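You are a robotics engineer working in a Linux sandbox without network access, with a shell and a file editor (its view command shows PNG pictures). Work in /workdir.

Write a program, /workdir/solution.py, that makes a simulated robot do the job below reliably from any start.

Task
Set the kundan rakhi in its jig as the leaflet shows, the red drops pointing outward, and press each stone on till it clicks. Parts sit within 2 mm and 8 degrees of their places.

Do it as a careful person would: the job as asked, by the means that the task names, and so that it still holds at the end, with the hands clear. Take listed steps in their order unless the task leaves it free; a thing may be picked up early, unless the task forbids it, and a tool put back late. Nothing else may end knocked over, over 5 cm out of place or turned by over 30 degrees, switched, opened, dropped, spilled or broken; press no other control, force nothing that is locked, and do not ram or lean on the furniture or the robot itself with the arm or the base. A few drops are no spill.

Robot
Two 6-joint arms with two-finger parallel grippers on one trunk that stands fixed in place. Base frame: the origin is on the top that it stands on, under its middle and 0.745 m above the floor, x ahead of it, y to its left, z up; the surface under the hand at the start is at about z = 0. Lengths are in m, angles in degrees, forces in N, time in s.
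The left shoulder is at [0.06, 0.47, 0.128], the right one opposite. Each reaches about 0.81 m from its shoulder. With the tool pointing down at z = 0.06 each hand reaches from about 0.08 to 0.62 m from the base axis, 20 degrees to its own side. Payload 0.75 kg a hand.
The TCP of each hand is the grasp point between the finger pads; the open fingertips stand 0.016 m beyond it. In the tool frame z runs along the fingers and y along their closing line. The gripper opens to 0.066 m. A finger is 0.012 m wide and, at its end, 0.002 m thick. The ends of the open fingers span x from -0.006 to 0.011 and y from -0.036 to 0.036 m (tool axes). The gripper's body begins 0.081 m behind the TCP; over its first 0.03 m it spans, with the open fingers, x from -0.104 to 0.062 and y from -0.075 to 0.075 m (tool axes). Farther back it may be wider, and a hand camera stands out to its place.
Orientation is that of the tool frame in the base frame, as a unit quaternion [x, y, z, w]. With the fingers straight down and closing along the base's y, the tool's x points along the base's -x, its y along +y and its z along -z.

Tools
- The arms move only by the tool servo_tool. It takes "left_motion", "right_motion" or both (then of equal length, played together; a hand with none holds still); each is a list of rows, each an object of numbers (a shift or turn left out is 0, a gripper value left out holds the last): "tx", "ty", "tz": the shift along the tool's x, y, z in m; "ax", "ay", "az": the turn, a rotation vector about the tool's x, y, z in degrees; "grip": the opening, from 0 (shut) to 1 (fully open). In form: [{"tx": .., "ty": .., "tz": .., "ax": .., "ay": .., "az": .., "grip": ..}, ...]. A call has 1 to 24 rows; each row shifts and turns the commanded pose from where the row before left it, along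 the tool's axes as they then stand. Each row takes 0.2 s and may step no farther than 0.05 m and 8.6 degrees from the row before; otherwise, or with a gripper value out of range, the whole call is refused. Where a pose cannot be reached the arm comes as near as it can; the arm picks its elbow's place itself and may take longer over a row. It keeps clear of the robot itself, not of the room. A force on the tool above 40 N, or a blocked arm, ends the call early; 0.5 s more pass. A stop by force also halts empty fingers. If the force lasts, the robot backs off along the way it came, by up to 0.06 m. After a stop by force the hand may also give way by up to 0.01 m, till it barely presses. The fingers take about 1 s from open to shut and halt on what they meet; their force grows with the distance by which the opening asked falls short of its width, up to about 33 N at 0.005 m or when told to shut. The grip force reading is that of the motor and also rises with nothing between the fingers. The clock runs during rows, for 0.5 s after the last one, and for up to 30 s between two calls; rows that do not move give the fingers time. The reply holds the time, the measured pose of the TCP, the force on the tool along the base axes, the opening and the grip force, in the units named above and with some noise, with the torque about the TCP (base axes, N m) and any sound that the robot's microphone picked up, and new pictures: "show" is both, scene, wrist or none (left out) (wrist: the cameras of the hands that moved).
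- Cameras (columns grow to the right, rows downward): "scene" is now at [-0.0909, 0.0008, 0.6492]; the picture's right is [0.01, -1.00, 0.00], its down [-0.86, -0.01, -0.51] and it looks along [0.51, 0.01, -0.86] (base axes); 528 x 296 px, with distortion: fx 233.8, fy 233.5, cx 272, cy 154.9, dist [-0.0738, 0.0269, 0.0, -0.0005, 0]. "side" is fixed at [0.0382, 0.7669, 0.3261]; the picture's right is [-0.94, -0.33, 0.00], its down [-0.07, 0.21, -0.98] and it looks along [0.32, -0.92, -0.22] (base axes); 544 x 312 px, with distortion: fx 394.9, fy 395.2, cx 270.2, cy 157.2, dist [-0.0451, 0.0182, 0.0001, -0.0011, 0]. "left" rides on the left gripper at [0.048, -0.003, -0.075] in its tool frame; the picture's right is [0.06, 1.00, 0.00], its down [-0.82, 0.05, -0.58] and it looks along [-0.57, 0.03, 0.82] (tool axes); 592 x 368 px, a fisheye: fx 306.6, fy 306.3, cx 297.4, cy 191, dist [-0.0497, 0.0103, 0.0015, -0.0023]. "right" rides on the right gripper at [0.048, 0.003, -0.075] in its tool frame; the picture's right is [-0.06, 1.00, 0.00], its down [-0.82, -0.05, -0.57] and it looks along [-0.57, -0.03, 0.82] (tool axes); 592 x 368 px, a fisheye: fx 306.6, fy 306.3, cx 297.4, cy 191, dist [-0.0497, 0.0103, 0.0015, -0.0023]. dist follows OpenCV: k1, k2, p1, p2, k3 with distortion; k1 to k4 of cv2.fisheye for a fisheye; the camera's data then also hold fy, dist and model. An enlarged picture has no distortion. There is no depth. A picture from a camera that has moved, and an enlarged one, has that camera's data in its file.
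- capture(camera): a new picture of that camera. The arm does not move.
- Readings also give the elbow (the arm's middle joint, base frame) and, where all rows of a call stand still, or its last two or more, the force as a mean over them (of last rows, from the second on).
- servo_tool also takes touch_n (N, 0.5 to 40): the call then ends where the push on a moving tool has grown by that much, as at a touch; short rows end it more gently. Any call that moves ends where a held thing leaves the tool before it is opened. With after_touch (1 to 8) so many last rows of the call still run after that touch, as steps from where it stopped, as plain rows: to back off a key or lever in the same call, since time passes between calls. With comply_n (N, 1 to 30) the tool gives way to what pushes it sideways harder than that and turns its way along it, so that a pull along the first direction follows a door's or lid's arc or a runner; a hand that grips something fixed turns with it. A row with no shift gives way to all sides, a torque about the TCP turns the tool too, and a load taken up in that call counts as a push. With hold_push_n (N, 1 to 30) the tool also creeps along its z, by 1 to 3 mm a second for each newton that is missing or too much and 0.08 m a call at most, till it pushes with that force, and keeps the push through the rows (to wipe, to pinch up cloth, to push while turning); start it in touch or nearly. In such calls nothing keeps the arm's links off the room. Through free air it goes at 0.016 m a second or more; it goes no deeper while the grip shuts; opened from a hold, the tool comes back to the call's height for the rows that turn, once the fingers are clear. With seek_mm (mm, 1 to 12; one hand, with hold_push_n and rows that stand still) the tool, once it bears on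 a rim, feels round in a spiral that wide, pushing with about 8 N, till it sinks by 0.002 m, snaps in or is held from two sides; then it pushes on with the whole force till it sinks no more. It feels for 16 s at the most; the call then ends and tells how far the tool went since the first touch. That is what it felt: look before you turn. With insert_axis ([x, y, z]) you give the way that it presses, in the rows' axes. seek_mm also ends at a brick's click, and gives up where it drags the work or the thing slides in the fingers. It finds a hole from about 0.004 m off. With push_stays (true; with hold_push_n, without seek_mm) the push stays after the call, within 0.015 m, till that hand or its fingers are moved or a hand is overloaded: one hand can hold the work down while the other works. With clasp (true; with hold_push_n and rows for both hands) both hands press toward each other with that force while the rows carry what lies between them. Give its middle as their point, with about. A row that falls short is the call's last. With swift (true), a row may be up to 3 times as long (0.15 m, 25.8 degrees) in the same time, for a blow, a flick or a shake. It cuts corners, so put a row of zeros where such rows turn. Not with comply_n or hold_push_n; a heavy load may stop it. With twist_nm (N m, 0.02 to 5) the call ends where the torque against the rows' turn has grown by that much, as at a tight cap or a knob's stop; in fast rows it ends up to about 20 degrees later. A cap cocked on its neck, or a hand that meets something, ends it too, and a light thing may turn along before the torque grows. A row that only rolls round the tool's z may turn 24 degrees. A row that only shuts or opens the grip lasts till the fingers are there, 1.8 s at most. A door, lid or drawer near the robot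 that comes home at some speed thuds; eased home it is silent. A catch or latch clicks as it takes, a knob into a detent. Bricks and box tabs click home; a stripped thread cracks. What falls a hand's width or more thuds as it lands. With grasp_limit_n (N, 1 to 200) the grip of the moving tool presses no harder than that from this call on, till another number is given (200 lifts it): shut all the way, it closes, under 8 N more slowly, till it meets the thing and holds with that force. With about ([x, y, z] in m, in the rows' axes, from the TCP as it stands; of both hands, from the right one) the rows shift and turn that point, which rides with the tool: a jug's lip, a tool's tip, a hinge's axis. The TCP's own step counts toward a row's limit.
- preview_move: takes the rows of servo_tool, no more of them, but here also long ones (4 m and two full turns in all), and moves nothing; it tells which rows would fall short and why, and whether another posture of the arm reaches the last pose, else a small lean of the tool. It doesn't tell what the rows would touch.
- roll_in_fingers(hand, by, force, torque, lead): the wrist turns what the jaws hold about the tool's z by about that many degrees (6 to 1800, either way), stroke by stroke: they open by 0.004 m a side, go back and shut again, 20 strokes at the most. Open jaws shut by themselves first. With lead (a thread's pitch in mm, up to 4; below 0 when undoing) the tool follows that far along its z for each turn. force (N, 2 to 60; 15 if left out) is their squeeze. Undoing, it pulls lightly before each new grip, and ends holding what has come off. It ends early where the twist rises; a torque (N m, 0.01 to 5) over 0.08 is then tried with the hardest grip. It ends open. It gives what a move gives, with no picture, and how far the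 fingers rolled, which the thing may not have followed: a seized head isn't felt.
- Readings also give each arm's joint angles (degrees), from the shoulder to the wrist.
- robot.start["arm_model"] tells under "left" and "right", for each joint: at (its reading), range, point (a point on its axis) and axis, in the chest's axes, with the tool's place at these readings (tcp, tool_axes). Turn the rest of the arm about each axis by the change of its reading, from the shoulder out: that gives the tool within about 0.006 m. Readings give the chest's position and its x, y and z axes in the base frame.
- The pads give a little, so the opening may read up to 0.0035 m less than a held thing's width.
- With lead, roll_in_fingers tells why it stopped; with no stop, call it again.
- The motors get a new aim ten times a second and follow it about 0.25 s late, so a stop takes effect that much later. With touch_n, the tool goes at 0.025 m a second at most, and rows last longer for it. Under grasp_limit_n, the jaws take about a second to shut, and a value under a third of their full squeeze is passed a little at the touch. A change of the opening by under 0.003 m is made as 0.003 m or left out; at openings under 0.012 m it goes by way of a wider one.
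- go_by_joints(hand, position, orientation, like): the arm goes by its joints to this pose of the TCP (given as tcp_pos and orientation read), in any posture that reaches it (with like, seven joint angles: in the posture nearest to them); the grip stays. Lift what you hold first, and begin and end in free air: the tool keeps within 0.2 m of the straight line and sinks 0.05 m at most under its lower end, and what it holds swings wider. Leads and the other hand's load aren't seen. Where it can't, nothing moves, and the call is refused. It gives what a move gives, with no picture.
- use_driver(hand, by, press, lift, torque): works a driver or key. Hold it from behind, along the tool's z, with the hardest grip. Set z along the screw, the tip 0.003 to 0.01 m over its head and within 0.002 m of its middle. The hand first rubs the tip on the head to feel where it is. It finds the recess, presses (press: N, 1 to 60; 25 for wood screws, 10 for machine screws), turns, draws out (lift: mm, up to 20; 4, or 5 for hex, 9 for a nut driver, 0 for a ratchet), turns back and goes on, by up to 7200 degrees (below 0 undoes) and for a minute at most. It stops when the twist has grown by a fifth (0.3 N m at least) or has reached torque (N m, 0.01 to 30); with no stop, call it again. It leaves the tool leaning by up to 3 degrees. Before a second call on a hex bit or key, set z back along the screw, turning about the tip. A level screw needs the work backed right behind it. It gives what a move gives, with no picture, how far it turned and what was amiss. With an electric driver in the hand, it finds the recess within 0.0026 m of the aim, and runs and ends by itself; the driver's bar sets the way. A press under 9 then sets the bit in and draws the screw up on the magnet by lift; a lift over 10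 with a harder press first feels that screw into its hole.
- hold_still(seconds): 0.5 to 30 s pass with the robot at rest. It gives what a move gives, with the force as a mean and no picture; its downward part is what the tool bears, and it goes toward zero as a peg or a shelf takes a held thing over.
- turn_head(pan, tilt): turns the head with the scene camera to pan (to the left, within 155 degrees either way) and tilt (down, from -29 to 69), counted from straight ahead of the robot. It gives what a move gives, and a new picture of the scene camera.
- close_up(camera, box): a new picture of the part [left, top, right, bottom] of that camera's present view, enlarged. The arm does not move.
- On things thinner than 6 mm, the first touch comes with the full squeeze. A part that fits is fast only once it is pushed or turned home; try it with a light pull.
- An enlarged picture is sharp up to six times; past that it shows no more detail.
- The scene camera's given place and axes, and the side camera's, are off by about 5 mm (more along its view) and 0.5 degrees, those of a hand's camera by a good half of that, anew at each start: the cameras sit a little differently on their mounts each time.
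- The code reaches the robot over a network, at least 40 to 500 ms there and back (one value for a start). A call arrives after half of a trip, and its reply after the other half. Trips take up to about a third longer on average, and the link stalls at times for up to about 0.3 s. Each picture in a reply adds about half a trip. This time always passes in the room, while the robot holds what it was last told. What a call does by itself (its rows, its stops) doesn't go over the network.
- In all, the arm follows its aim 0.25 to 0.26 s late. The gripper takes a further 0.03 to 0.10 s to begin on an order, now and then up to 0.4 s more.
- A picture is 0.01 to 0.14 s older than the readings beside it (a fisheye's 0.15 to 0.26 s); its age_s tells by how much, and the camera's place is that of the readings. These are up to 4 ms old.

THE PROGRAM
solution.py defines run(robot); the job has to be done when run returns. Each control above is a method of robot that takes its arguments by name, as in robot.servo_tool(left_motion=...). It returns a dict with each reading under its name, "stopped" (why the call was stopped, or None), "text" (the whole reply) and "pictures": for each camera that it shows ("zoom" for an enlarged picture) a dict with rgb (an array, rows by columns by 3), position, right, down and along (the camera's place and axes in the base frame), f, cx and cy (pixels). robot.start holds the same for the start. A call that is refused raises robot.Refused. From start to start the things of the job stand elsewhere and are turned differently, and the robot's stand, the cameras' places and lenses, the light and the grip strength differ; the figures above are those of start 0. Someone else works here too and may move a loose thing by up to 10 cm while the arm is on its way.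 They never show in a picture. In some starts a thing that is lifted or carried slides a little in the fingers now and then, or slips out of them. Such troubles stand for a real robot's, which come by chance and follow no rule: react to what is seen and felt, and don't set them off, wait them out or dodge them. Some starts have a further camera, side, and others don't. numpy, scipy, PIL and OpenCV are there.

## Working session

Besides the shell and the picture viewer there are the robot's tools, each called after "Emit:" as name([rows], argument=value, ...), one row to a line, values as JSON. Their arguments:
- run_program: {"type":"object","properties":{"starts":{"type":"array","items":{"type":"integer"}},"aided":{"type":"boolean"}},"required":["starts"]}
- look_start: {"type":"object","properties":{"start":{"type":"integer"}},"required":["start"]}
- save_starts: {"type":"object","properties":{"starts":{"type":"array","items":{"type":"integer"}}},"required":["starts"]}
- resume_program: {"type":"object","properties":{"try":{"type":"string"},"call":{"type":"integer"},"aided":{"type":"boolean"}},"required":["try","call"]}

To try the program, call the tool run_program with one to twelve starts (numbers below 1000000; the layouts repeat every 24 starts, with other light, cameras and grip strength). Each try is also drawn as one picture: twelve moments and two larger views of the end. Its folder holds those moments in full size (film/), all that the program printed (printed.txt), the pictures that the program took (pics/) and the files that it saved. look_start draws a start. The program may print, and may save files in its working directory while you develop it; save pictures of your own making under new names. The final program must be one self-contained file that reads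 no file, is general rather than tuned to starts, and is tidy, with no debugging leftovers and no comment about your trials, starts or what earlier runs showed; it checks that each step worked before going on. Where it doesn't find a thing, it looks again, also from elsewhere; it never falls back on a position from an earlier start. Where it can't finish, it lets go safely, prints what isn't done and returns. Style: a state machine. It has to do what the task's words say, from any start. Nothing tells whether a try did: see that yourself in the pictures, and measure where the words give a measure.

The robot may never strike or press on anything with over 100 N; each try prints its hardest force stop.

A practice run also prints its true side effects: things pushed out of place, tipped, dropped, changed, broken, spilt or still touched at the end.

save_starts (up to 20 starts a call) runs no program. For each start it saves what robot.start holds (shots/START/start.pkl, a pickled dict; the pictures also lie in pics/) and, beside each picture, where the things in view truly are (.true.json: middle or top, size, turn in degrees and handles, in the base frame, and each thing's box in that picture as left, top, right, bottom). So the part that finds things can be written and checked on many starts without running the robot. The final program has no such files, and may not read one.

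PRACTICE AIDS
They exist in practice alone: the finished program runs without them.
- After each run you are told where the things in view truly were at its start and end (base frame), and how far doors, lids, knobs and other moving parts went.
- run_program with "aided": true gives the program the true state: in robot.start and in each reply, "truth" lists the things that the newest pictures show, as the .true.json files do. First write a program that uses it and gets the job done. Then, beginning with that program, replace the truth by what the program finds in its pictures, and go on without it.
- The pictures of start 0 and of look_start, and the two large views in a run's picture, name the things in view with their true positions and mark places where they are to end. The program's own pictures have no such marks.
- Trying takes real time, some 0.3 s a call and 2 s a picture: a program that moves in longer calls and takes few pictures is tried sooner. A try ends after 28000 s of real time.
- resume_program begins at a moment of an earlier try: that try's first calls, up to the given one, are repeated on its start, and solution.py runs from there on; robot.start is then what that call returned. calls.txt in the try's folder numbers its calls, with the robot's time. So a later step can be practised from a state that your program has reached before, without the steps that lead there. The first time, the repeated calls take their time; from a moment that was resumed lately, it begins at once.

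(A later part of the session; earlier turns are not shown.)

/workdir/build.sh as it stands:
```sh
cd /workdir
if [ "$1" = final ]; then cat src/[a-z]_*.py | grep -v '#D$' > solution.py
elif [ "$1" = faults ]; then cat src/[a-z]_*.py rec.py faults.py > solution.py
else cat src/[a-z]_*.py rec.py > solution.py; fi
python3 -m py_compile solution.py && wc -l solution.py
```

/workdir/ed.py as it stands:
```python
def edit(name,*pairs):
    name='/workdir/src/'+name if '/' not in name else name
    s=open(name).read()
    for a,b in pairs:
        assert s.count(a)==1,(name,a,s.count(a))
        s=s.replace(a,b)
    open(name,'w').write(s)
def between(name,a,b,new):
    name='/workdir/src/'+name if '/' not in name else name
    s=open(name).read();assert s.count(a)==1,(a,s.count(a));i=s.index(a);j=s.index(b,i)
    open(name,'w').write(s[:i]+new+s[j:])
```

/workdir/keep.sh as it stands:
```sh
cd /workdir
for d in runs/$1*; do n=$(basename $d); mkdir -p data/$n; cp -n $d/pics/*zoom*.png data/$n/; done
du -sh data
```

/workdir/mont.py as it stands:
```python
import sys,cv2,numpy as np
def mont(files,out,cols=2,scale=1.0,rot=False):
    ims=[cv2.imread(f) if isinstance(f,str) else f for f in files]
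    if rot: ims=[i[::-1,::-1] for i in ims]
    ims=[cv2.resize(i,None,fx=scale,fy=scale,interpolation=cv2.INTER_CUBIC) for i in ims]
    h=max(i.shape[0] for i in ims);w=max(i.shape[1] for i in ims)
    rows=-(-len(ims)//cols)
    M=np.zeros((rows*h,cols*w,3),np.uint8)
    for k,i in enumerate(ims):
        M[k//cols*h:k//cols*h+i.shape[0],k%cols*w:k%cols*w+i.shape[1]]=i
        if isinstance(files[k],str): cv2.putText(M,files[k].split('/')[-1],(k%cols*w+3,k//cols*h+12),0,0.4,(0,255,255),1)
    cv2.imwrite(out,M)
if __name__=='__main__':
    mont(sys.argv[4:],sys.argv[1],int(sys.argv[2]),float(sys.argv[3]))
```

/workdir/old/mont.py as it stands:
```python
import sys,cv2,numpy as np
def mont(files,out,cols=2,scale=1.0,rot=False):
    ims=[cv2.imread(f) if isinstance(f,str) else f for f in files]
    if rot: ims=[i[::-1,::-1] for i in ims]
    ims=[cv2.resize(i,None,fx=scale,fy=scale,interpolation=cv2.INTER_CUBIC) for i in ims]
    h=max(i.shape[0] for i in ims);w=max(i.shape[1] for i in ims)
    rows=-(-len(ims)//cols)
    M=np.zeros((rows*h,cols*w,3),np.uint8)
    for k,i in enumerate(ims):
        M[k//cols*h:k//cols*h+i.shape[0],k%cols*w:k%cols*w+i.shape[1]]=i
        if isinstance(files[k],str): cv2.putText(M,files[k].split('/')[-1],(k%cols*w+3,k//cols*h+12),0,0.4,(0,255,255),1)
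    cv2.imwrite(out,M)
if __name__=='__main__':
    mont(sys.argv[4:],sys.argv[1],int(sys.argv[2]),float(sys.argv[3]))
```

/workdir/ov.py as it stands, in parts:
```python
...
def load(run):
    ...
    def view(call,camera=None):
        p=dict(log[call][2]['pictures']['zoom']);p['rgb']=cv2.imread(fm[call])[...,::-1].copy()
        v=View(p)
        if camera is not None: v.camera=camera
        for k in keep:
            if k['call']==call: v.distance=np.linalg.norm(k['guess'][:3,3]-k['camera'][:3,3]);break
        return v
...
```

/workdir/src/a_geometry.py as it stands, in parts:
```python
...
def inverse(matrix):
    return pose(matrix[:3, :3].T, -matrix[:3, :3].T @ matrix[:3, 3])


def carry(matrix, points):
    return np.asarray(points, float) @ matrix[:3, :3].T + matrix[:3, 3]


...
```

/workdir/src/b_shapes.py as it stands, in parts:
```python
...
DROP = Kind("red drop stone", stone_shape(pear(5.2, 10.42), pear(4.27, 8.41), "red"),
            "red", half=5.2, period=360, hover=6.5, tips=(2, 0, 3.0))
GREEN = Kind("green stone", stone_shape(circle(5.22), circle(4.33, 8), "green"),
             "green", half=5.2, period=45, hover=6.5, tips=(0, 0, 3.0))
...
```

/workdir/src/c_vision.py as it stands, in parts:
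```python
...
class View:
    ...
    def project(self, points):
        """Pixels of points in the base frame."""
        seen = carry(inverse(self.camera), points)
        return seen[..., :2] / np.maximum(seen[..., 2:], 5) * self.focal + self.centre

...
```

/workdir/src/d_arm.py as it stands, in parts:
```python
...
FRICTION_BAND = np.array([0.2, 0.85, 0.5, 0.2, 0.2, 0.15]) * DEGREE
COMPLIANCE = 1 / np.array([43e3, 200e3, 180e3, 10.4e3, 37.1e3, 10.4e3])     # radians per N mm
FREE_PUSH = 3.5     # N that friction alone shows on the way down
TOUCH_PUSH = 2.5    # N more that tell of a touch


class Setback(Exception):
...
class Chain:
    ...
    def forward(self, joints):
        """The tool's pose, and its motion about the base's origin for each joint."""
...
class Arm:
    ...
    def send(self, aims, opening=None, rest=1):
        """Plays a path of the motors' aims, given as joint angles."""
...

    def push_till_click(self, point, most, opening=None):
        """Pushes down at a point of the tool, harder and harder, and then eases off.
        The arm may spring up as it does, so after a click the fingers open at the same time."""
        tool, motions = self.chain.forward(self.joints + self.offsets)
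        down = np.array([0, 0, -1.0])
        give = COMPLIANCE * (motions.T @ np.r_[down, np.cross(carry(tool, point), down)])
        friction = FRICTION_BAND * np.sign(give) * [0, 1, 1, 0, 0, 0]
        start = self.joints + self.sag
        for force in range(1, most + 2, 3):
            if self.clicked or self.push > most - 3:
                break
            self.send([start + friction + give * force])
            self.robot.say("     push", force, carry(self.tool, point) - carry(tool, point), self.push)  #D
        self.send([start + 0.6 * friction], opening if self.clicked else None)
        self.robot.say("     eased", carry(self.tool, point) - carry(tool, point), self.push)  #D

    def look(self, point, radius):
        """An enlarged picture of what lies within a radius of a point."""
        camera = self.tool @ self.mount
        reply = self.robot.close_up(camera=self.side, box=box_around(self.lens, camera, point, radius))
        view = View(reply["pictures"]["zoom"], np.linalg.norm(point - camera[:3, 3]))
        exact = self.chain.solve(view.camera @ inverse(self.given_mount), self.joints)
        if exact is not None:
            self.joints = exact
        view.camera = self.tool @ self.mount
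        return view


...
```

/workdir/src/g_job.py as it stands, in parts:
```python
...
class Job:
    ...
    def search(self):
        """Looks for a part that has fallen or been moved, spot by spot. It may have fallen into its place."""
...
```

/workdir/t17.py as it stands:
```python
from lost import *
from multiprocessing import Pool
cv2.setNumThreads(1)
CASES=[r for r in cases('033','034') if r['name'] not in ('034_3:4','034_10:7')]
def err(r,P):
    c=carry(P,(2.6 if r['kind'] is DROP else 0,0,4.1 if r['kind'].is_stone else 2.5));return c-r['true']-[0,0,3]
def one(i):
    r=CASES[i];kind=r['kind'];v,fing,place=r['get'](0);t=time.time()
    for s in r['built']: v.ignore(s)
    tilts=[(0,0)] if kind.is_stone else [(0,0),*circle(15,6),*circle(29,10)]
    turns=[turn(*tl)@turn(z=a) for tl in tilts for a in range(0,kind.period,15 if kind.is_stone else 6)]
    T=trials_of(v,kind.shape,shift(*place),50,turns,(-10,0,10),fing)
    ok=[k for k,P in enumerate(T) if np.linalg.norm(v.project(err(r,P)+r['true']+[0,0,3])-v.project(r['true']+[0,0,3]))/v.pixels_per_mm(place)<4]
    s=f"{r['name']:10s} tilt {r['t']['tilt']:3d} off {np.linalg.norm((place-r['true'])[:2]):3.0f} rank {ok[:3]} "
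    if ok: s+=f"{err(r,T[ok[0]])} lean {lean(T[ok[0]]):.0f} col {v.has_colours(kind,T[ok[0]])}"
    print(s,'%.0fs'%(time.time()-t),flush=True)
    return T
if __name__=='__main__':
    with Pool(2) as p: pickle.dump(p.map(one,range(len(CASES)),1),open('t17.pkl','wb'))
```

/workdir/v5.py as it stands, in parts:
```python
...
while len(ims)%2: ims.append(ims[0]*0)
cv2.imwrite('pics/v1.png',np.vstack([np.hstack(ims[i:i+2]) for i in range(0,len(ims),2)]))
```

View /workdir/runs/039_start539/film.png

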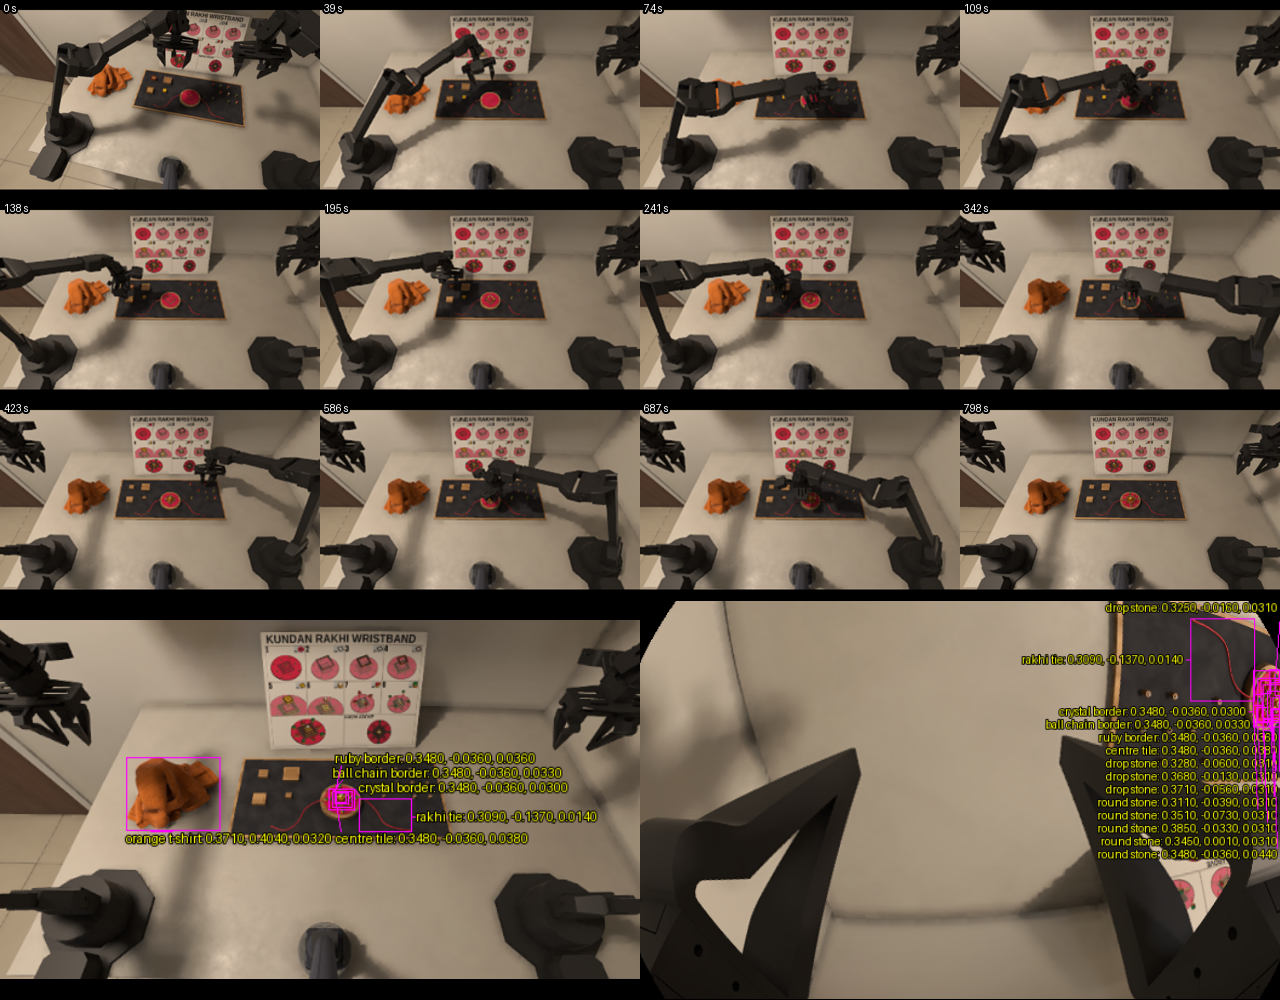

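```bash
cd /workdir && sh build.sh && sed -n '165,235p' runs/039_start539/calls.txt | awk '{printf "%s:%s:%s ", $1,$2,substr($4,1,2)}'
```

```text
1673 solution.py
165:263.2:se 166:264.2:se 167:265.3:se 168:265.6:cl 169:267.0:se 170:268.0:se 171:269.1:se 172:270.2:se 173:272.0:se 174:273.5:se 175:275.6:se 176:275.9:cl 177:276.6:cl 178:282.7:se 179:288.3:se 180:288.6:cl 181:297.5:se 182:298.8:se 183:299.1:cl 184:303.8:se 185:304.2:cl 186:308.7:se 187:309.0:cl 188:314.5:se 189:314.8:cl 190:321.0:se 191:322.0:se 192:322.3:cl 193:328.2:se 194:328.5:cl 195:332.1:se 196:332.4:cl 197:337.3:se 198:337.7:cl 199:341.8:se 200:342.2:cl 201:348.5:se 202:350.5:se 203:352.6:se 204:353.0:cl 205:355.2:se 206:355.5:cl 207:359.2:se 208:359.6:cl 209:361.5:se 210:361.8:cl 211:364.1:se 212:365.1:se 213:366.2:se 214:366.5:cl 215:368.9:se 216:370.4:se 217:373.7:se 218:374.2:cl 219:375.1:cl 220:377.5:se 221:378.6:se 222:379.7:se 223:380.8:se 224:381.8:se 225:382.9:se 226:384.1:se 227:384.5:cl 228:386.1:se 229:387.2:se 230:388.2:se 231:389.3:se 232:390.4:se 233:391.5:se 234:392.7:se 235:393.9:se 
```

Emit:
run_program(starts=[539,513])

```text
start 539: the program ran to its end; ended at 812 s after 530 calls; force stops 0; side effects: none; picture: runs/040_start539/film.png
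truly, at the start (base frame, m): crystal border middle [0.435, 0.095, 0.023], turned -90.0 degrees; ball chain border middle [0.353, 0.17, 0.023], turned -90.0 degrees; ruby border middle [0.435, 0.17, 0.023], turned -90.0 degrees; centre tile middle [0.365, 0.097, 0.022], turned -90.0 degrees; drop stone middle [0.458, -0.145, 0.024], turned 0.0 degrees; drop stone middle [0.458, -0.225, 0.024], turned 0.0 degrees; drop stone middle [0.414, -0.185, 0.024], turned 0.0 degrees; drop stone middle [0.37, -0.265, 0.024], turned 0.0 degrees; round stone middle [0.455, -0.185, 0.024], turned -90.0 degrees; round stone middle [0.411, -0.265, 0.024], turned -90.0 degrees; round stone middle [0.367, -0.145, 0.024], turned -90.0 degrees; round stone middle [0.367, -0.225, 0.024], turned -90.0 degrees; round stone middle [0.411, -0.225, 0.024], turned -90.0 degrees; rakhi tie middle [0.305, 0.069, 0.014]; rakhi backing middle [0.348, -0.035, 0.034], turned -90.0 degrees; rakhi board middle [0.373, -0.035, 0.014], turned -90.0 degrees
truly, at the end (base frame, m): crystal border middle [0.348, -0.035, 0.03], turned -44.0 degrees; ball chain border middle [0.348, -0.035, 0.033], turned -44.0 degrees; ruby border middle [0.348, -0.035, 0.036], turned -134.0 degrees; centre tile middle [0.348, -0.035, 0.038], turned -44.0 degrees; drop stone middle [0.326, -0.057, 0.031], turned -133.0 degrees; drop stone middle [0.369, -0.013, 0.031], turned 47.0 degrees; drop stone middle [0.325, -0.014, 0.031], turned 136.0 degrees; drop stone middle [0.37, -0.056, 0.031], turned -44.0 degrees; round stone middle [0.31, -0.036, 0.031], turned -89.0 degrees; round stone middle [0.348, -0.072, 0.031], turned -43.0 degrees; round stone middle [0.385, -0.034, 0.031], turned -134.0 degrees; round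 stone middle [0.347, 0.002, 0.031], turned -44.0 degrees; round stone middle [0.348, -0.035, 0.044], turned -88.0 degrees; orange t-shirt middle [0.371, 0.404, 0.032], its own corners (two of the hem, then the upper outer ends) [[0.292, 0.4, 0.001], [0.364, 0.408, 0.001], [0.42, 0.306, 0.001], [0.316, 0.481, 0.001]], the middle of its top edge [0.455, 0.382, 0.005], 20% lying open; rakhi tie middle [0.307, -0.137, 0.014]

start 513: the program ran to its end; ended at 1709 s after 1007 calls; force stops 0; side effects: none; picture: runs/040_start513/film.png
truly, at the start (base frame, m): crystal border middle [0.385, 0.145, 0.023], turned -90.0 degrees; ball chain border middle [0.303, 0.22, 0.023], turned -90.0 degrees; ruby border middle [0.385, 0.22, 0.023], turned -90.0 degrees; centre tile middle [0.315, 0.147, 0.022], turned -90.0 degrees; drop stone middle [0.408, -0.095, 0.024], turned 0.0 degrees; drop stone middle [0.408, -0.175, 0.024], turned 0.0 degrees; drop stone middle [0.364, -0.135, 0.024], turned 0.0 degrees; drop stone middle [0.32, -0.215, 0.024], turned 0.0 degrees; round stone middle [0.405, -0.135, 0.024], turned -90.0 degrees; round stone middle [0.361, -0.215, 0.024], turned -90.0 degrees; round stone middle [0.317, -0.095, 0.024], turned -90.0 degrees; round stone middle [0.317, -0.175, 0.024], turned -90.0 degrees; round stone middle [0.361, -0.175, 0.024], turned -90.0 degrees; rakhi backing middle [0.298, 0.015, 0.034], turned -90.0 degrees; rakhi tie middle [0.255, 0.119, 0.014]; rakhi board middle [0.323, 0.015, 0.014], turned -90.0 degrees
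truly, at the end (base frame, m): crystal border middle [0.298, 0.014, 0.03], turned -46.0 degrees; ball chain border middle [0.298, 0.014, 0.033], turned -46.0 degrees; ruby border middle [0.298, 0.015, 0.036], turned -135.0 degrees; centre tile middle [0.298, 0.014, 0.038], turned -46.0 degrees; drop stone middle [0.276, -0.007, 0.031], turned -135.0 degrees; drop stone middle [0.32, 0.036, 0.031], turned 46.0 degrees; drop stone middle [0.276, 0.036, 0.031], turned 135.0 degrees; drop stone middle [0.32, -0.008, 0.031], turned -45.0 degrees; round stone middle [0.298, -0.023, 0.031], turned -90.0 degrees; round stone middle [0.324, 0.135, 0.015], turned -92.0 degrees; round stone middle [0.298, 0.052, 0.031], turned -44.0 degrees; round stone middle [0.335, 0.014, 0.031], turned -134.0 degrees; round stone middle [0.298, 0.014, 0.044], turned -90.0 degrees; orange t-shirt middle [0.321, 0.455, 0.032], its own corners (two of the hem, then the upper outer ends) [[0.242, 0.45, 0.001], [0.314, 0.458, 0.001], [0.37, 0.356, 0.001], [0.266, 0.531, 0.001]], the middle of its top edge [0.405, 0.432, 0.005], 20% lying open; rakhi tie middle [0.255, 0.118, 0.014]
Step 2: the ball chain border does not go over its step
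Step 3: the ruby border does not go over its step
Step 11: stopped in row 1 (right hand): the held thing left the tool; the commanded pose is now the measured one
Step 11: the green stone is not found face up along its way
Step 13: the green stone is not on its stand
Step 13: the green stone is not found face up along its way
Step 13: the green stone is not on its stand
Step 13: the green stone is not found face up along its way
Step 13: the green stone is not on its stand
Step 13: the green stone is not found face up along its way
Step 13: the green stone is not on its stand
Step 13: the green stone is not found face up along its way
Step 13: no green stone is seen within reach
Step 13: no green stone is seen within reach
Step 13: the green stone is not on its stand
Step 13: the green stone is not found face up along its way
Not done: green stone
```

```bash
cd /workdir && sh keep.sh 040; sed -n '227,250p' runs/039_start539/calls.txt | awk '{printf "%s:%s:%s ", $1,$2,substr($4,1,2)}'; echo; awk '/press 4 /{f=1} /choose 5/{f=0} f' runs/040_start539/notes.txt | cut -c1-140; echo; awk '/held thing left/{f=1} /choose 11/{f=0} f' runs/040_start513/notes.txt | head -40 | cut -c1-140
```

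```text
2.1G	data
227:384.5:cl 228:386.1:se 229:387.2:se 230:388.2:se 231:389.3:se 232:390.4:se 233:391.5:se 234:392.7:se 235:393.9:se 236:395.2:se 237:396.4:se 238:397.9:se 239:400.0:se 240:400.4:cl 241:401.2:cl 242:405.4:se 243:405.7:cl 244:408.0:se 245:408.4:cl 246:410.8:se 247:411.9:se 248:413.0:se 249:414.1:se 250:414.5:cl 
[241 402s] press 4 white stone
[241 402s]      creep [0.36 0.42 6.15] 0.3
[242 404s]      creep [ 0.02 -0.79  2.9 ] -0.8
[243 406s]      creep [-0.07 -1.52  1.24] -1.9
[244 407s]      creep [-0.07 -1.52  1.24] -1.7
[245 408s]      creep [-0.07 -1.52  1.24] -2.3
[246 409s]      creep [0.85 0.56 3.38] -3.5
[247 410s]      creep [1.94 2.17 5.7 ] 2.0
[248 411s]      creep [1.23 1.42 2.24] 5.1
[249 412s]      creep [1.33 1.58 2.32] 5.2
[250 413s]      creep [1.07 1.3  2.28] 6.0
[251 414s]      creep [-0.33 -0.49  0.02] 6.4
[251 414s]    lowered [-0.34 -0.49  1.02  0.51 -2.13 -0.53] 6.4
[252 416s]      push 1 [ 0.03 -0.02 -0.27] 9.2
[253 417s]      push 4 [-0.07 -0.03 -0.27] 10.5
[254 418s]      push 7 [-0.07  0.08 -0.37] 14.6
[255 420s]   heard snap
[255 420s]      push 10 [ 0.04  0.05 -1.44] 20.8
[256 421s]      eased [ 0.49 -2.46 -4.36] 0.3
[256 421s] release 4 white stone
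[258 424s] inspect 4 white stone
[259 424s]    inspect/seated/backing [-0.5  -0.07 -0.05 -0.01  0.13 -0.52] 0.84 222
[260 424s]    inspect/seated [ 0.02  0.04  0.14  0.16 -0.14  0.23] 0.73 102
[260 424s]    SEATED [0.07 0.23]

[473 680s] SETBACK stopped in row 1 (right hand): the held thing left the tool; the commanded pose is now the measured one
[473 680s] recover 10 green stone
[477 687s] search 10 green stone
[481 694s]    search [-1.34 -0.2   0.9  -0.02 -5.89 24.49] 0.28 43
[483 698s]    search [ 1.33 -0.5   5.31  1.8  -1.63  0.21] 0.19 22
[483 698s] search 10 green stone
[487 706s]    search [ 4.97  6.74  2.55 -0.59 -1.08 23.91] 0.26 34
[489 710s]    search [ 5.73  0.   -5.84 -1.4  -2.16 -6.52] 0.28 33
[489 710s] search 10 green stone
[493 718s]    search [  6.38   0.95 -16.2   -1.18   0.36  20.22] 0.14 19
[493 718s] search 10 green stone
[497 725s]    search [ 1.05 -1.7   0.03  0.28  0.37  0.79] 0.83 162
[499 729s]    search [-0.25  0.78 -0.31  0.09  0.5  -0.3 ] 0.83 160
[499 729s] search 10 green stone
[503 736s]    search [  4.16   0.72 -16.64   0.4    2.53   0.2 ] 0.19 34
[503 736s] search 10 green stone
[508 747s]    search [-7.61  5.83  8.07  0.61  3.52 -0.54] 0.19 26
[510 751s]    search [ -5.87  -6.2  -10.06   1.71   3.57  22.01] 0.29 34
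[512 754s]    search [ -0.57 -10.24 -18.85   0.82  -0.95  24.26] 0.3 37
[512 754s] search 10 green stone
[516 761s]    search [-2.2   8.44 -9.94 -4.38  1.67 24.4 ] 0.36 44
[518 765s]    search [-2.47 10.29  2.36  0.27 -0.2  17.3 ] 0.35 42
[520 769s]    search [ 1.42  0.01  1.63 -1.41 -3.49 23.73] 0.24 34
[520 769s] search 10 green stone
[524 776s]    search [ 0.49  5.48  3.09 -1.48 -1.04 20.89] 0.3 37
[524 776s] search 10 green stone
[528 784s]    search [ -3.46   0.35 -14.59  -1.93  -2.72  33.11] 0.2 36
[530 788s]    search [-0.39  0.4  -0.49 -0.21 -0.81  2.21] 0.77 147
[530 788s] search 10 green stone
[534 796s]    search [ -2.31   2.73 -14.4   -2.84  -2.28  13.3 ] 0.22 38
[534 796s] SETBACK the green stone is not found face up along its way
[534 796s] recover 10 green stone
[535 798s] survey 10 green stone
[543 809s]   jig [298.17  17.96  19.  ] 27
[543 809s] choose 10 green stone
[543 809s]   plan right 1.0 0.4 [318.32 -94.33  19.  ] tilt 8
[543 809s] locate 10 green stone
[545 818s]    locate [-1.81  2.58 -0.14 -0.3   0.33 -1.62] 0.91 136
[545 818s] take 10 green stone
[547 821s]    take/correct_part [-0.36 -0.2   0.43 -0.11  0.27  0.92] 0.82 233
```

```bash
cd /workdir && cat > x11.py <<'E'
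import re,glob,numpy as np
rows=[]
for f in sorted(glob.glob('runs/03[2-8]*/notes.txt')+glob.glob('runs/04*/notes.txt')):
    cur=None
    for l in open(f):
        m=re.search(r'\] press (\d+)',l)
        if m: cur=dict(f=f,step=int(m.group(1)),p=[],click=False,low=None); rows.append(cur)
        if cur is None: continue
        m=re.search(r'lowered \[.*\] (\S+)',l)
        if m and cur['low'] is None: cur['low']=float(m.group(1))
        m=re.search(r'push (\d+) \[.*\] (\S+)',l)
        if m: cur['p'].append(float(m.group(2)))
        if 'heard' in l: cur['click']=True
        if 'eased' in l or 'SETBACK' in l: cur=None
rows=[r for r in rows if r['p']]
print(len(rows))
mx=np.array([max(r['p']) for r in rows]); print(np.percentile(mx,[50,75,90,95,99,100]))
for r in sorted(rows,key=lambda r:-max(r['p']))[:25]: print(r['f'][5:18],r['step'],r['low'],r['p'],r['click'])
E
python3 x11.py
```

```text
161
[12.3  14.7  16.6  17.9  22.08 22.3 ]
037_start2/no 8 -1.0 [3.0, 7.5, 9.9, 14.5, 17.4, 22.3] False
038_start2/no 10 5.8 [6.5, 12.0, 12.2, 16.8, 22.2] False
038_start0/no 8 -0.2 [2.9, 1.6, 0.5, 9.7, 10.9, 16.6, 22.0] False
038_start0/no 8 2.4 [3.0, 2.4, 8.2, 11.4, 13.5, 16.7, 20.8] False
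040_start539/ 4 6.4 [9.2, 10.5, 14.6, 20.8] True
032_start165/ 4 1.7 [4.6, 10.1, 15.0, 20.4] True
032_start327/ 7 3.1 [7.3, 11.7, 15.0, 18.8] True
032_start139/ 12 3.4 [4.5, 9.3, 14.1, 18.2] True
032_start327/ 5 4.1 [5.6, 11.5, 17.9] True
032_start139/ 6 3.1 [3.9, 9.8, 12.1, 17.8] True
032_start314/ 9 3.6 [6.9, 8.1, 13.4, 17.6] True
032_start340/ 12 3.8 [6.4, 10.4, 11.4, 17.3] True
032_start379/ 7 7.5 [5.1, 11.1, 11.8, 17.3] True
040_start513/ 6 2.7 [5.0, 11.4, 17.1] True
038_start2/no 9 3.6 [4.2, 10.2, 17.0] True
032_start405/ 10 1.6 [11.1, 11.4, 16.7] True
040_start539/ 12 2.8 [5.5, 9.2, 13.3, 16.6] True
032_start379/ 5 3.7 [5.7, 13.1, 16.5] True
032_start340/ 10 5.5 [5.6, 10.7, 16.2] True
032_start340/ 9 3.6 [5.6, 10.2, 16.1] True
038_start3/no 12 1.1 [3.9, 8.2, 16.0] True
032_start340/ 11 3.9 [7.8, 9.6, 15.9] True
032_start366/ 8 4.3 [5.5, 10.5, 15.8] True
032_start379/ 10 3.1 [3.7, 10.2, 15.8] True
037_start0/no 5 0.3 [10.5, 12.9, 15.8] True
```

```bash
cd /workdir && cat > p2.py <<'E'
from ed import *
between('d_arm.py','    def push_till_click(','    def look(self','''    def push_till_click(self, point, most, opening=None):
        """Pushes down at a point of the tool, harder and harder, and then eases off. After a click the
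        fingers open under a light push: under more they would strike down, under none they might lift the work."""
        tool, motions = self.chain.forward(self.joints + self.offsets)
        down = np.array([0, 0, -1.0])
        give = COMPLIANCE * (motions.T @ np.r_[down, np.cross(carry(tool, point), down)])
        friction = FRICTION_BAND * np.sign(give) * [0, 1, 1, 0, 0, 0]
        start = self.joints + self.sag
        for force in range(1, most + 2, 3):
            if self.clicked or self.push > most - 3:
                break
            self.send([start + friction + give * force])
            self.robot.say("     push", force, carry(self.tool, point) - carry(tool, point), self.push)  #D
            if self.clicked and force > LIGHT_PUSH:
                self.send([start + friction + give * LIGHT_PUSH], rest=0)
                self.robot.say("     light", carry(self.tool, point) - carry(tool, point), self.push)  #D
        self.send([start + 0.6 * friction], opening if self.clicked else None)
        self.robot.say("     eased", carry(self.tool, point) - carry(tool, point), self.push)  #D

''')
edit('d_arm.py',('''TOUCH_PUSH = 2.5    # N more that tell of a touch
''','''TOUCH_PUSH = 2.5    # N more that tell of a touch
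LIGHT_PUSH = 4.0
'''))
E
python3 p2.py; cat > x12.py <<'E'
import pickle,glob,numpy as np
for f in sorted(glob.glob('runs/03[3478]*/log.pkl')):
    log=pickle.load(open(f,'rb')); seen=[]
    for i,(n,kw,r,_) in enumerate(log):
        if n!='close_up': continue
        for t in r.get('truth') or []:
            if t.get('tilt',0)>40 and ('stone' in t['name'] or 'border' in t['name'] or 'tile' in t['name']):
                c=np.array(t['centre'])
                for s in seen:
                    if np.linalg.norm(s[0]-c)<0.004: s[2].append(i); break
                else: seen.append([c,t,[i]])
    for c,t,calls in seen: print(f[5:17],t['name'],c,t['tilt'],{k:v for k,v in t.items() if k not in('name','centre','tilt','box','boxes','size')},calls[:4])
E
python3 x12.py | cut -c1-220
```

```text
033_start1/l ruby border [0.346 0.2   0.013] 180 {'yaw': -90.0, 'foot_top_z': [0.01, 0.015]} [161, 162, 164, 166]
033_start4/l centre tile [ 0.193 -0.032  0.014] 169 {'yaw': 84.0, 'foot_top_z': [0.01, 0.018]} [137, 138, 140]
033_start8/l centre tile [ 0.36  -0.119  0.036] 147 {'yaw': -123.0, 'foot_top_z': [0.029, 0.043]} [164, 165, 167]
033_start9/l ruby border [0.342 0.074 0.013] 180 {'yaw': 43.0, 'foot_top_z': [0.01, 0.015]} [117, 118, 120, 122]
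034_start0/l ball chain border [0.259 0.226 0.013] 180 {'yaw': -27.0, 'foot_top_z': [0.01, 0.015]} [70, 71, 73]
034_start1/l ball chain border [0.301 0.155 0.02 ] 154 {'yaw': 57.0, 'foot_top_z': [0.01, 0.03]} [77, 78, 80]
034_start10/ drop stone [ 0.371 -0.077  0.014] 180 {'yaw': -65.0, 'foot_top_z': [0.01, 0.018]} [275, 276, 278, 280]
034_start10/ drop stone [ 0.408 -0.055  0.014] 90 {'yaw': -121.0, 'foot_top_z': [0.006, 0.022]} [292, 293, 295, 298]
034_start10/ drop stone [ 0.383 -0.086  0.014] 180 {'yaw': -11.0, 'foot_top_z': [0.01, 0.018]} [324, 325, 327, 329]
034_start10/ round stone [ 0.401 -0.213  0.014] 180 {'yaw': 156.0, 'foot_top_z': [0.01, 0.018]} [363, 364, 366]
034_start2/l drop stone [ 0.349 -0.091  0.014] 90 {'yaw': 33.0, 'foot_top_z': [0.006, 0.022]} [278, 279, 281, 284]
034_start2/l drop stone [ 0.389 -0.05   0.014] 180 {'yaw': 24.0, 'foot_top_z': [0.01, 0.018]} [315, 316, 318, 323]
034_start3/l round stone [ 0.235 -0.16   0.015] 90 {'yaw': 45.0, 'foot_top_z': [0.009, 0.022]} [203, 204, 206, 208]
037_start0/l centre tile [0.314 0.143 0.012] 180 {'yaw': 44.0, 'foot_top_z': [0.01, 0.014]} [188, 189, 194, 196]
038_start0/l drop stone [0.312 0.017 0.028] 101 {'yaw': 29.0, 'foot_top_z': [0.019, 0.037]} [714]
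038_start0/l drop stone [0.329 0.012 0.014] 90 {'yaw': 4.0, 'foot_top_z': [0.006, 0.022]} [717, 719, 721, 723]
038_start1/l round stone [ 0.326 -0.087  0.014] 180 {'yaw': -27.0, 'foot_top_z': [0.01, 0.018]} [272, 274, 276, 278]
038_start1/l drop stone [0.364 0.069 0.014] 90 {'yaw': -53.0, 'foot_top_z': [0.006, 0.022]} [306, 308, 310, 312]
038_start1/l drop stone [ 0.309 -0.072  0.014] 90 {'yaw': -137.0, 'foot_top_z': [0.006, 0.022]} [340, 342, 344, 346]
038_start1/l drop stone [ 0.323 -0.077  0.014] 146 {'yaw': 10.0, 'foot_top_z': [0.006, 0.022]} [374, 376, 378, 380]
038_start1/l round stone [ 0.333 -0.094  0.015] 90 {'yaw': -168.0, 'foot_top_z': [0.008, 0.022]} [374, 376, 378, 380]
038_start1/l round stone [ 0.31  -0.048  0.015] 90 {'yaw': 35.0, 'foot_top_z': [0.008, 0.022]} [565, 567, 569, 571]
038_start2/l drop stone [ 0.218 -0.025  0.014] 90 {'yaw': -139.0, 'foot_top_z': [0.006, 0.022]} [622, 624, 626, 628]
038_start2/l round stone [ 0.31  -0.13   0.015] 90 {'yaw': -63.0, 'foot_top_z': [0.008, 0.023]} [966, 968, 970, 972]
038_start3/l drop stone [ 0.308 -0.021  0.014] 180 {'yaw': -63.0, 'foot_top_z': [0.01, 0.018]} [725, 727, 729, 731]
038_start3/l round stone [ 0.264 -0.013  0.015] 145 {'yaw': -141.0, 'foot_top_z': [0.007, 0.022]} [832, 834, 836, 838]
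```

```bash
cd /workdir && cat ov.py dev.py t20.py | head -120; cat > x13.py <<'E'
import pickle,glob,numpy as np,cv2,os
ims=[]
for f in sorted(glob.glob('runs/03[48]*/log.pkl')):
    run=f.split('/')[1]
    log=pickle.load(open(f,'rb')); seen=[]
    for i,(n,kw,r,_) in enumerate(log):
        if n!='close_up' or kw['camera']=='scene': continue
        for t in r.get('truth') or []:
            if t.get('tilt',0)>40 and 'stone' in t['name']:
                c=np.array(t['centre'])
                if any(np.linalg.norm(s-c)<0.004 for s in seen): continue
                seen.append(c); print(run,i,t)
E
python3 x13.py | head -3; ls data/038_start1 | head -3
```

```text
from dev import *
def load(run):
    log=pickle.load(open(f'runs/{run}/log.pkl','rb'));keep=pickle.load(open(f'runs/{run}/keep.pkl','rb'))
    files=sorted(glob.glob(f'data/{run}/*zoom*.png'))
    zc=[i for i,l in enumerate(log) if 'zoom' in l[2].get('pictures',{})]
    assert len(files)==len(zc),(len(files),len(zc))
    fm=dict(zip(zc,files))
    def view(call,camera=None):
        p=dict(log[call][2]['pictures']['zoom']);p['rgb']=cv2.imread(fm[call])[...,::-1].copy()
        v=View(p)
        if camera is not None: v.camera=camera
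        for k in keep:
            if k['call']==call: v.distance=np.linalg.norm(k['guess'][:3,3]-k['camera'][:3,3]);break
        return v
    return log,keep,view
import sys,glob,json,pickle,time,os
import numpy as np,cv2
from mont import mont
from plot import plot
np.set_printoptions(precision=2,suppress=True,linewidth=200)
for _f in sorted(glob.glob('/workdir/src/[a-z]_*.py')): exec(compile(open(_f).read(),_f,'exec'))
def draw(view,solids,ground='mat',z=1.0,reach=3):
    o=Drawing(view,solids).marks()
    im=cv2.resize(np.clip(255*(view.colour/255)**.75,0,255).astype(np.uint8)[...,::-1],None,fx=z,fy=z,interpolation=cv2.INTER_CUBIC)
    if len(o.pixels)==0: return im
    d,w=np.where(o.channels==GLEAM,beads_near(view,o,reach),edges_near(view,o,reach))
    for k,u in enumerate(o.pixels):
        col=(0,255,0) if (w[k]>0 and abs(d[k])<1.5) else (255,80,0)
        cv2.circle(im,tuple(np.round(((u+.5)*z-.5)*4).astype(int)),4,col,-1,cv2.LINE_AA,2)
    return im
def deg(v): return np.r_[v[:3],np.degrees(v[3:])]
from t17 import *
def one(i):
    r=CASES[i];kind=r['kind'];s=f"{r['name']:9s} {r['t']['tilt']:3d}";t=time.time()
    for mask in (1,0):
        if mask and not r['built']: continue
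        v,fing,place=r['get'](0)
        for b in r['built'] if mask else []: v.ignore(b)
        places=[]
        for P in fallen_poses(v,kind,place,55,fing):
            if all(np.linalg.norm(v.project(P[:3,3])-v.project(q))>12*v.pixels_per_mm(q) for q in places): places.append(P[:3,3])
        ok=[k for k,q in enumerate(places) if np.linalg.norm(v.project(q+[0,0,3])-v.project(r['true']+[0,0,3]))/v.pixels_per_mm(place)<8]
        v,fing,place=r['get'](2)
        for b in r['built'] if mask else []: v.ignore(b)
        f=find_fallen(v,kind,v.on_level(v.project(place),r['backing'][2,3]-5),fing,moved(BACKING,r['backing'])+r['built'])
        s+=f" | mask {mask} rank {ok[:1]} {np.round(err(r,f.pose),1)} lean {lean(f.pose):.0f} sup {f.support:.2f} {f.edges} {'' if v.has_colours(kind,f.pose) else 'NOCOL'}"
    print(s,'%.0fs'%(time.time()-t),flush=True)
if __name__=='__main__':
    with Pool(2) as p: p.map(one,[i for i,r in enumerate(CASES) if r['kind'].is_stone or r['built']],1)
034_start10 275 {'name': 'drop stone', 'centre': [0.371, -0.077, 0.014], 'size': [0.016, 0.01, 0.008], 'yaw': -65.0, 'tilt': 180, 'foot_top_z': [0.01, 0.018]}
034_start10 292 {'name': 'drop stone', 'centre': [0.408, -0.055, 0.014], 'size': [0.016, 0.01, 0.008], 'yaw': -121.0, 'tilt': 90, 'foot_top_z': [0.006, 0.022]}
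034_start10 324 {'name': 'drop stone', 'centre': [0.383, -0.086, 0.014], 'size': [0.016, 0.01, 0.008], 'yaw': -11.0, 'tilt': 180, 'foot_top_z': [0.01, 0.018]}
005_zoom.png
006_zoom.png
007_zoom.png
```

```bash
cd /workdir && cat t17.py | head -60; cat mont.py
```

```text
from lost import *
from multiprocessing import Pool
cv2.setNumThreads(1)
CASES=[r for r in cases('033','034') if r['name'] not in ('034_3:4','034_10:7')]
def err(r,P):
    c=carry(P,(2.6 if r['kind'] is DROP else 0,0,4.1 if r['kind'].is_stone else 2.5));return c-r['true']-[0,0,3]
def one(i):
    r=CASES[i];kind=r['kind'];v,fing,place=r['get'](0);t=time.time()
    for s in r['built']: v.ignore(s)
    tilts=[(0,0)] if kind.is_stone else [(0,0),*circle(15,6),*circle(29,10)]
    turns=[turn(*tl)@turn(z=a) for tl in tilts for a in range(0,kind.period,15 if kind.is_stone else 6)]
    T=trials_of(v,kind.shape,shift(*place),50,turns,(-10,0,10),fing)
    ok=[k for k,P in enumerate(T) if np.linalg.norm(v.project(err(r,P)+r['true']+[0,0,3])-v.project(r['true']+[0,0,3]))/v.pixels_per_mm(place)<4]
    s=f"{r['name']:10s} tilt {r['t']['tilt']:3d} off {np.linalg.norm((place-r['true'])[:2]):3.0f} rank {ok[:3]} "
    if ok: s+=f"{err(r,T[ok[0]])} lean {lean(T[ok[0]]):.0f} col {v.has_colours(kind,T[ok[0]])}"
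    print(s,'%.0fs'%(time.time()-t),flush=True)
    return T
if __name__=='__main__':
    with Pool(2) as p: pickle.dump(p.map(one,range(len(CASES)),1),open('t17.pkl','wb'))
import sys,cv2,numpy as np
def mont(files,out,cols=2,scale=1.0,rot=False):
    ims=[cv2.imread(f) if isinstance(f,str) else f for f in files]
    if rot: ims=[i[::-1,::-1] for i in ims]
    ims=[cv2.resize(i,None,fx=scale,fy=scale,interpolation=cv2.INTER_CUBIC) for i in ims]
    h=max(i.shape[0] for i in ims);w=max(i.shape[1] for i in ims)
    rows=-(-len(ims)//cols)
    M=np.zeros((rows*h,cols*w,3),np.uint8)
    for k,i in enumerate(ims):
        M[k//cols*h:k//cols*h+i.shape[0],k%cols*w:k%cols*w+i.shape[1]]=i
        if isinstance(files[k],str): cv2.putText(M,files[k].split('/')[-1],(k%cols*w+3,k//cols*h+12),0,0.4,(0,255,255),1)
    cv2.imwrite(out,M)
if __name__=='__main__':
    mont(sys.argv[4:],sys.argv[1],int(sys.argv[2]),float(sys.argv[3]))
```

```bash
cd /workdir && cat > flip.py <<'E'
from ov import *
def flipped(*runs):
    out=[]
    for f in sorted(sum((glob.glob(f'runs/{r}*/log.pkl') for r in runs),[])):
        run=f.split('/')[1]; log,keep,view=load(run); B=None; bt={}
        for i,l in enumerate(log):
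            for t in l[2].get('truth') or []:
                if t['name']=='rakhi backing': B=np.array(t['centre'])
            bt[i]=B
        for k in keep:
            for t in log[k['call']][2].get('truth') or []:
                if t.get('tilt',0)>40 and 'stone' in t['name']:
                    true=k['backing'][:3,3]+(np.array(t['centre'])-bt[k['call']])*1000+[0,0,7]
                    p=log[k['call']][2]['pictures']['zoom']; s=carry(inverse(k['camera']),true); u=s[:2]/s[2]*p['f']
                    if s[2]>0 and abs(u).max()<0.75*p['cx']:
                        out.append(dict(run=run,k=k,t=t,true=true,view=(lambda k=k,view=view: view(k['call'],k['camera'])),kind=DROP if 'drop' in t['name'] else GREEN,name=f"{run[:3]}_{run[9:]}:{k['call']}",ppm=p['f']/s[2]))
    return out
if __name__=='__main__':
    C=flipped('034','038'); ims=[]
    for r in C:
        v=r['view'](); u=v.project(r['true']); s=r['ppm']
        M=np.array([[s/6,0,u[0]-s/6*80],[0,s/6,u[1]-s/6*80]])
        im=cv2.warpAffine(np.clip(255*(v.colour/255)**.75,0,255).astype(np.uint8)[...,::-1].copy(),M,(160,160),flags=cv2.WARP_INVERSE_MAP|cv2.INTER_CUBIC)
        cv2.putText(im,f"{r['name']} {r['t']['tilt']}",(2,12),0,.4,(0,255,255),1); ims.append(im)
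    print(len(ims)); mont(ims[:40],'pics/v1.png',8)
E
python3 flip.py
```

```text
33
```

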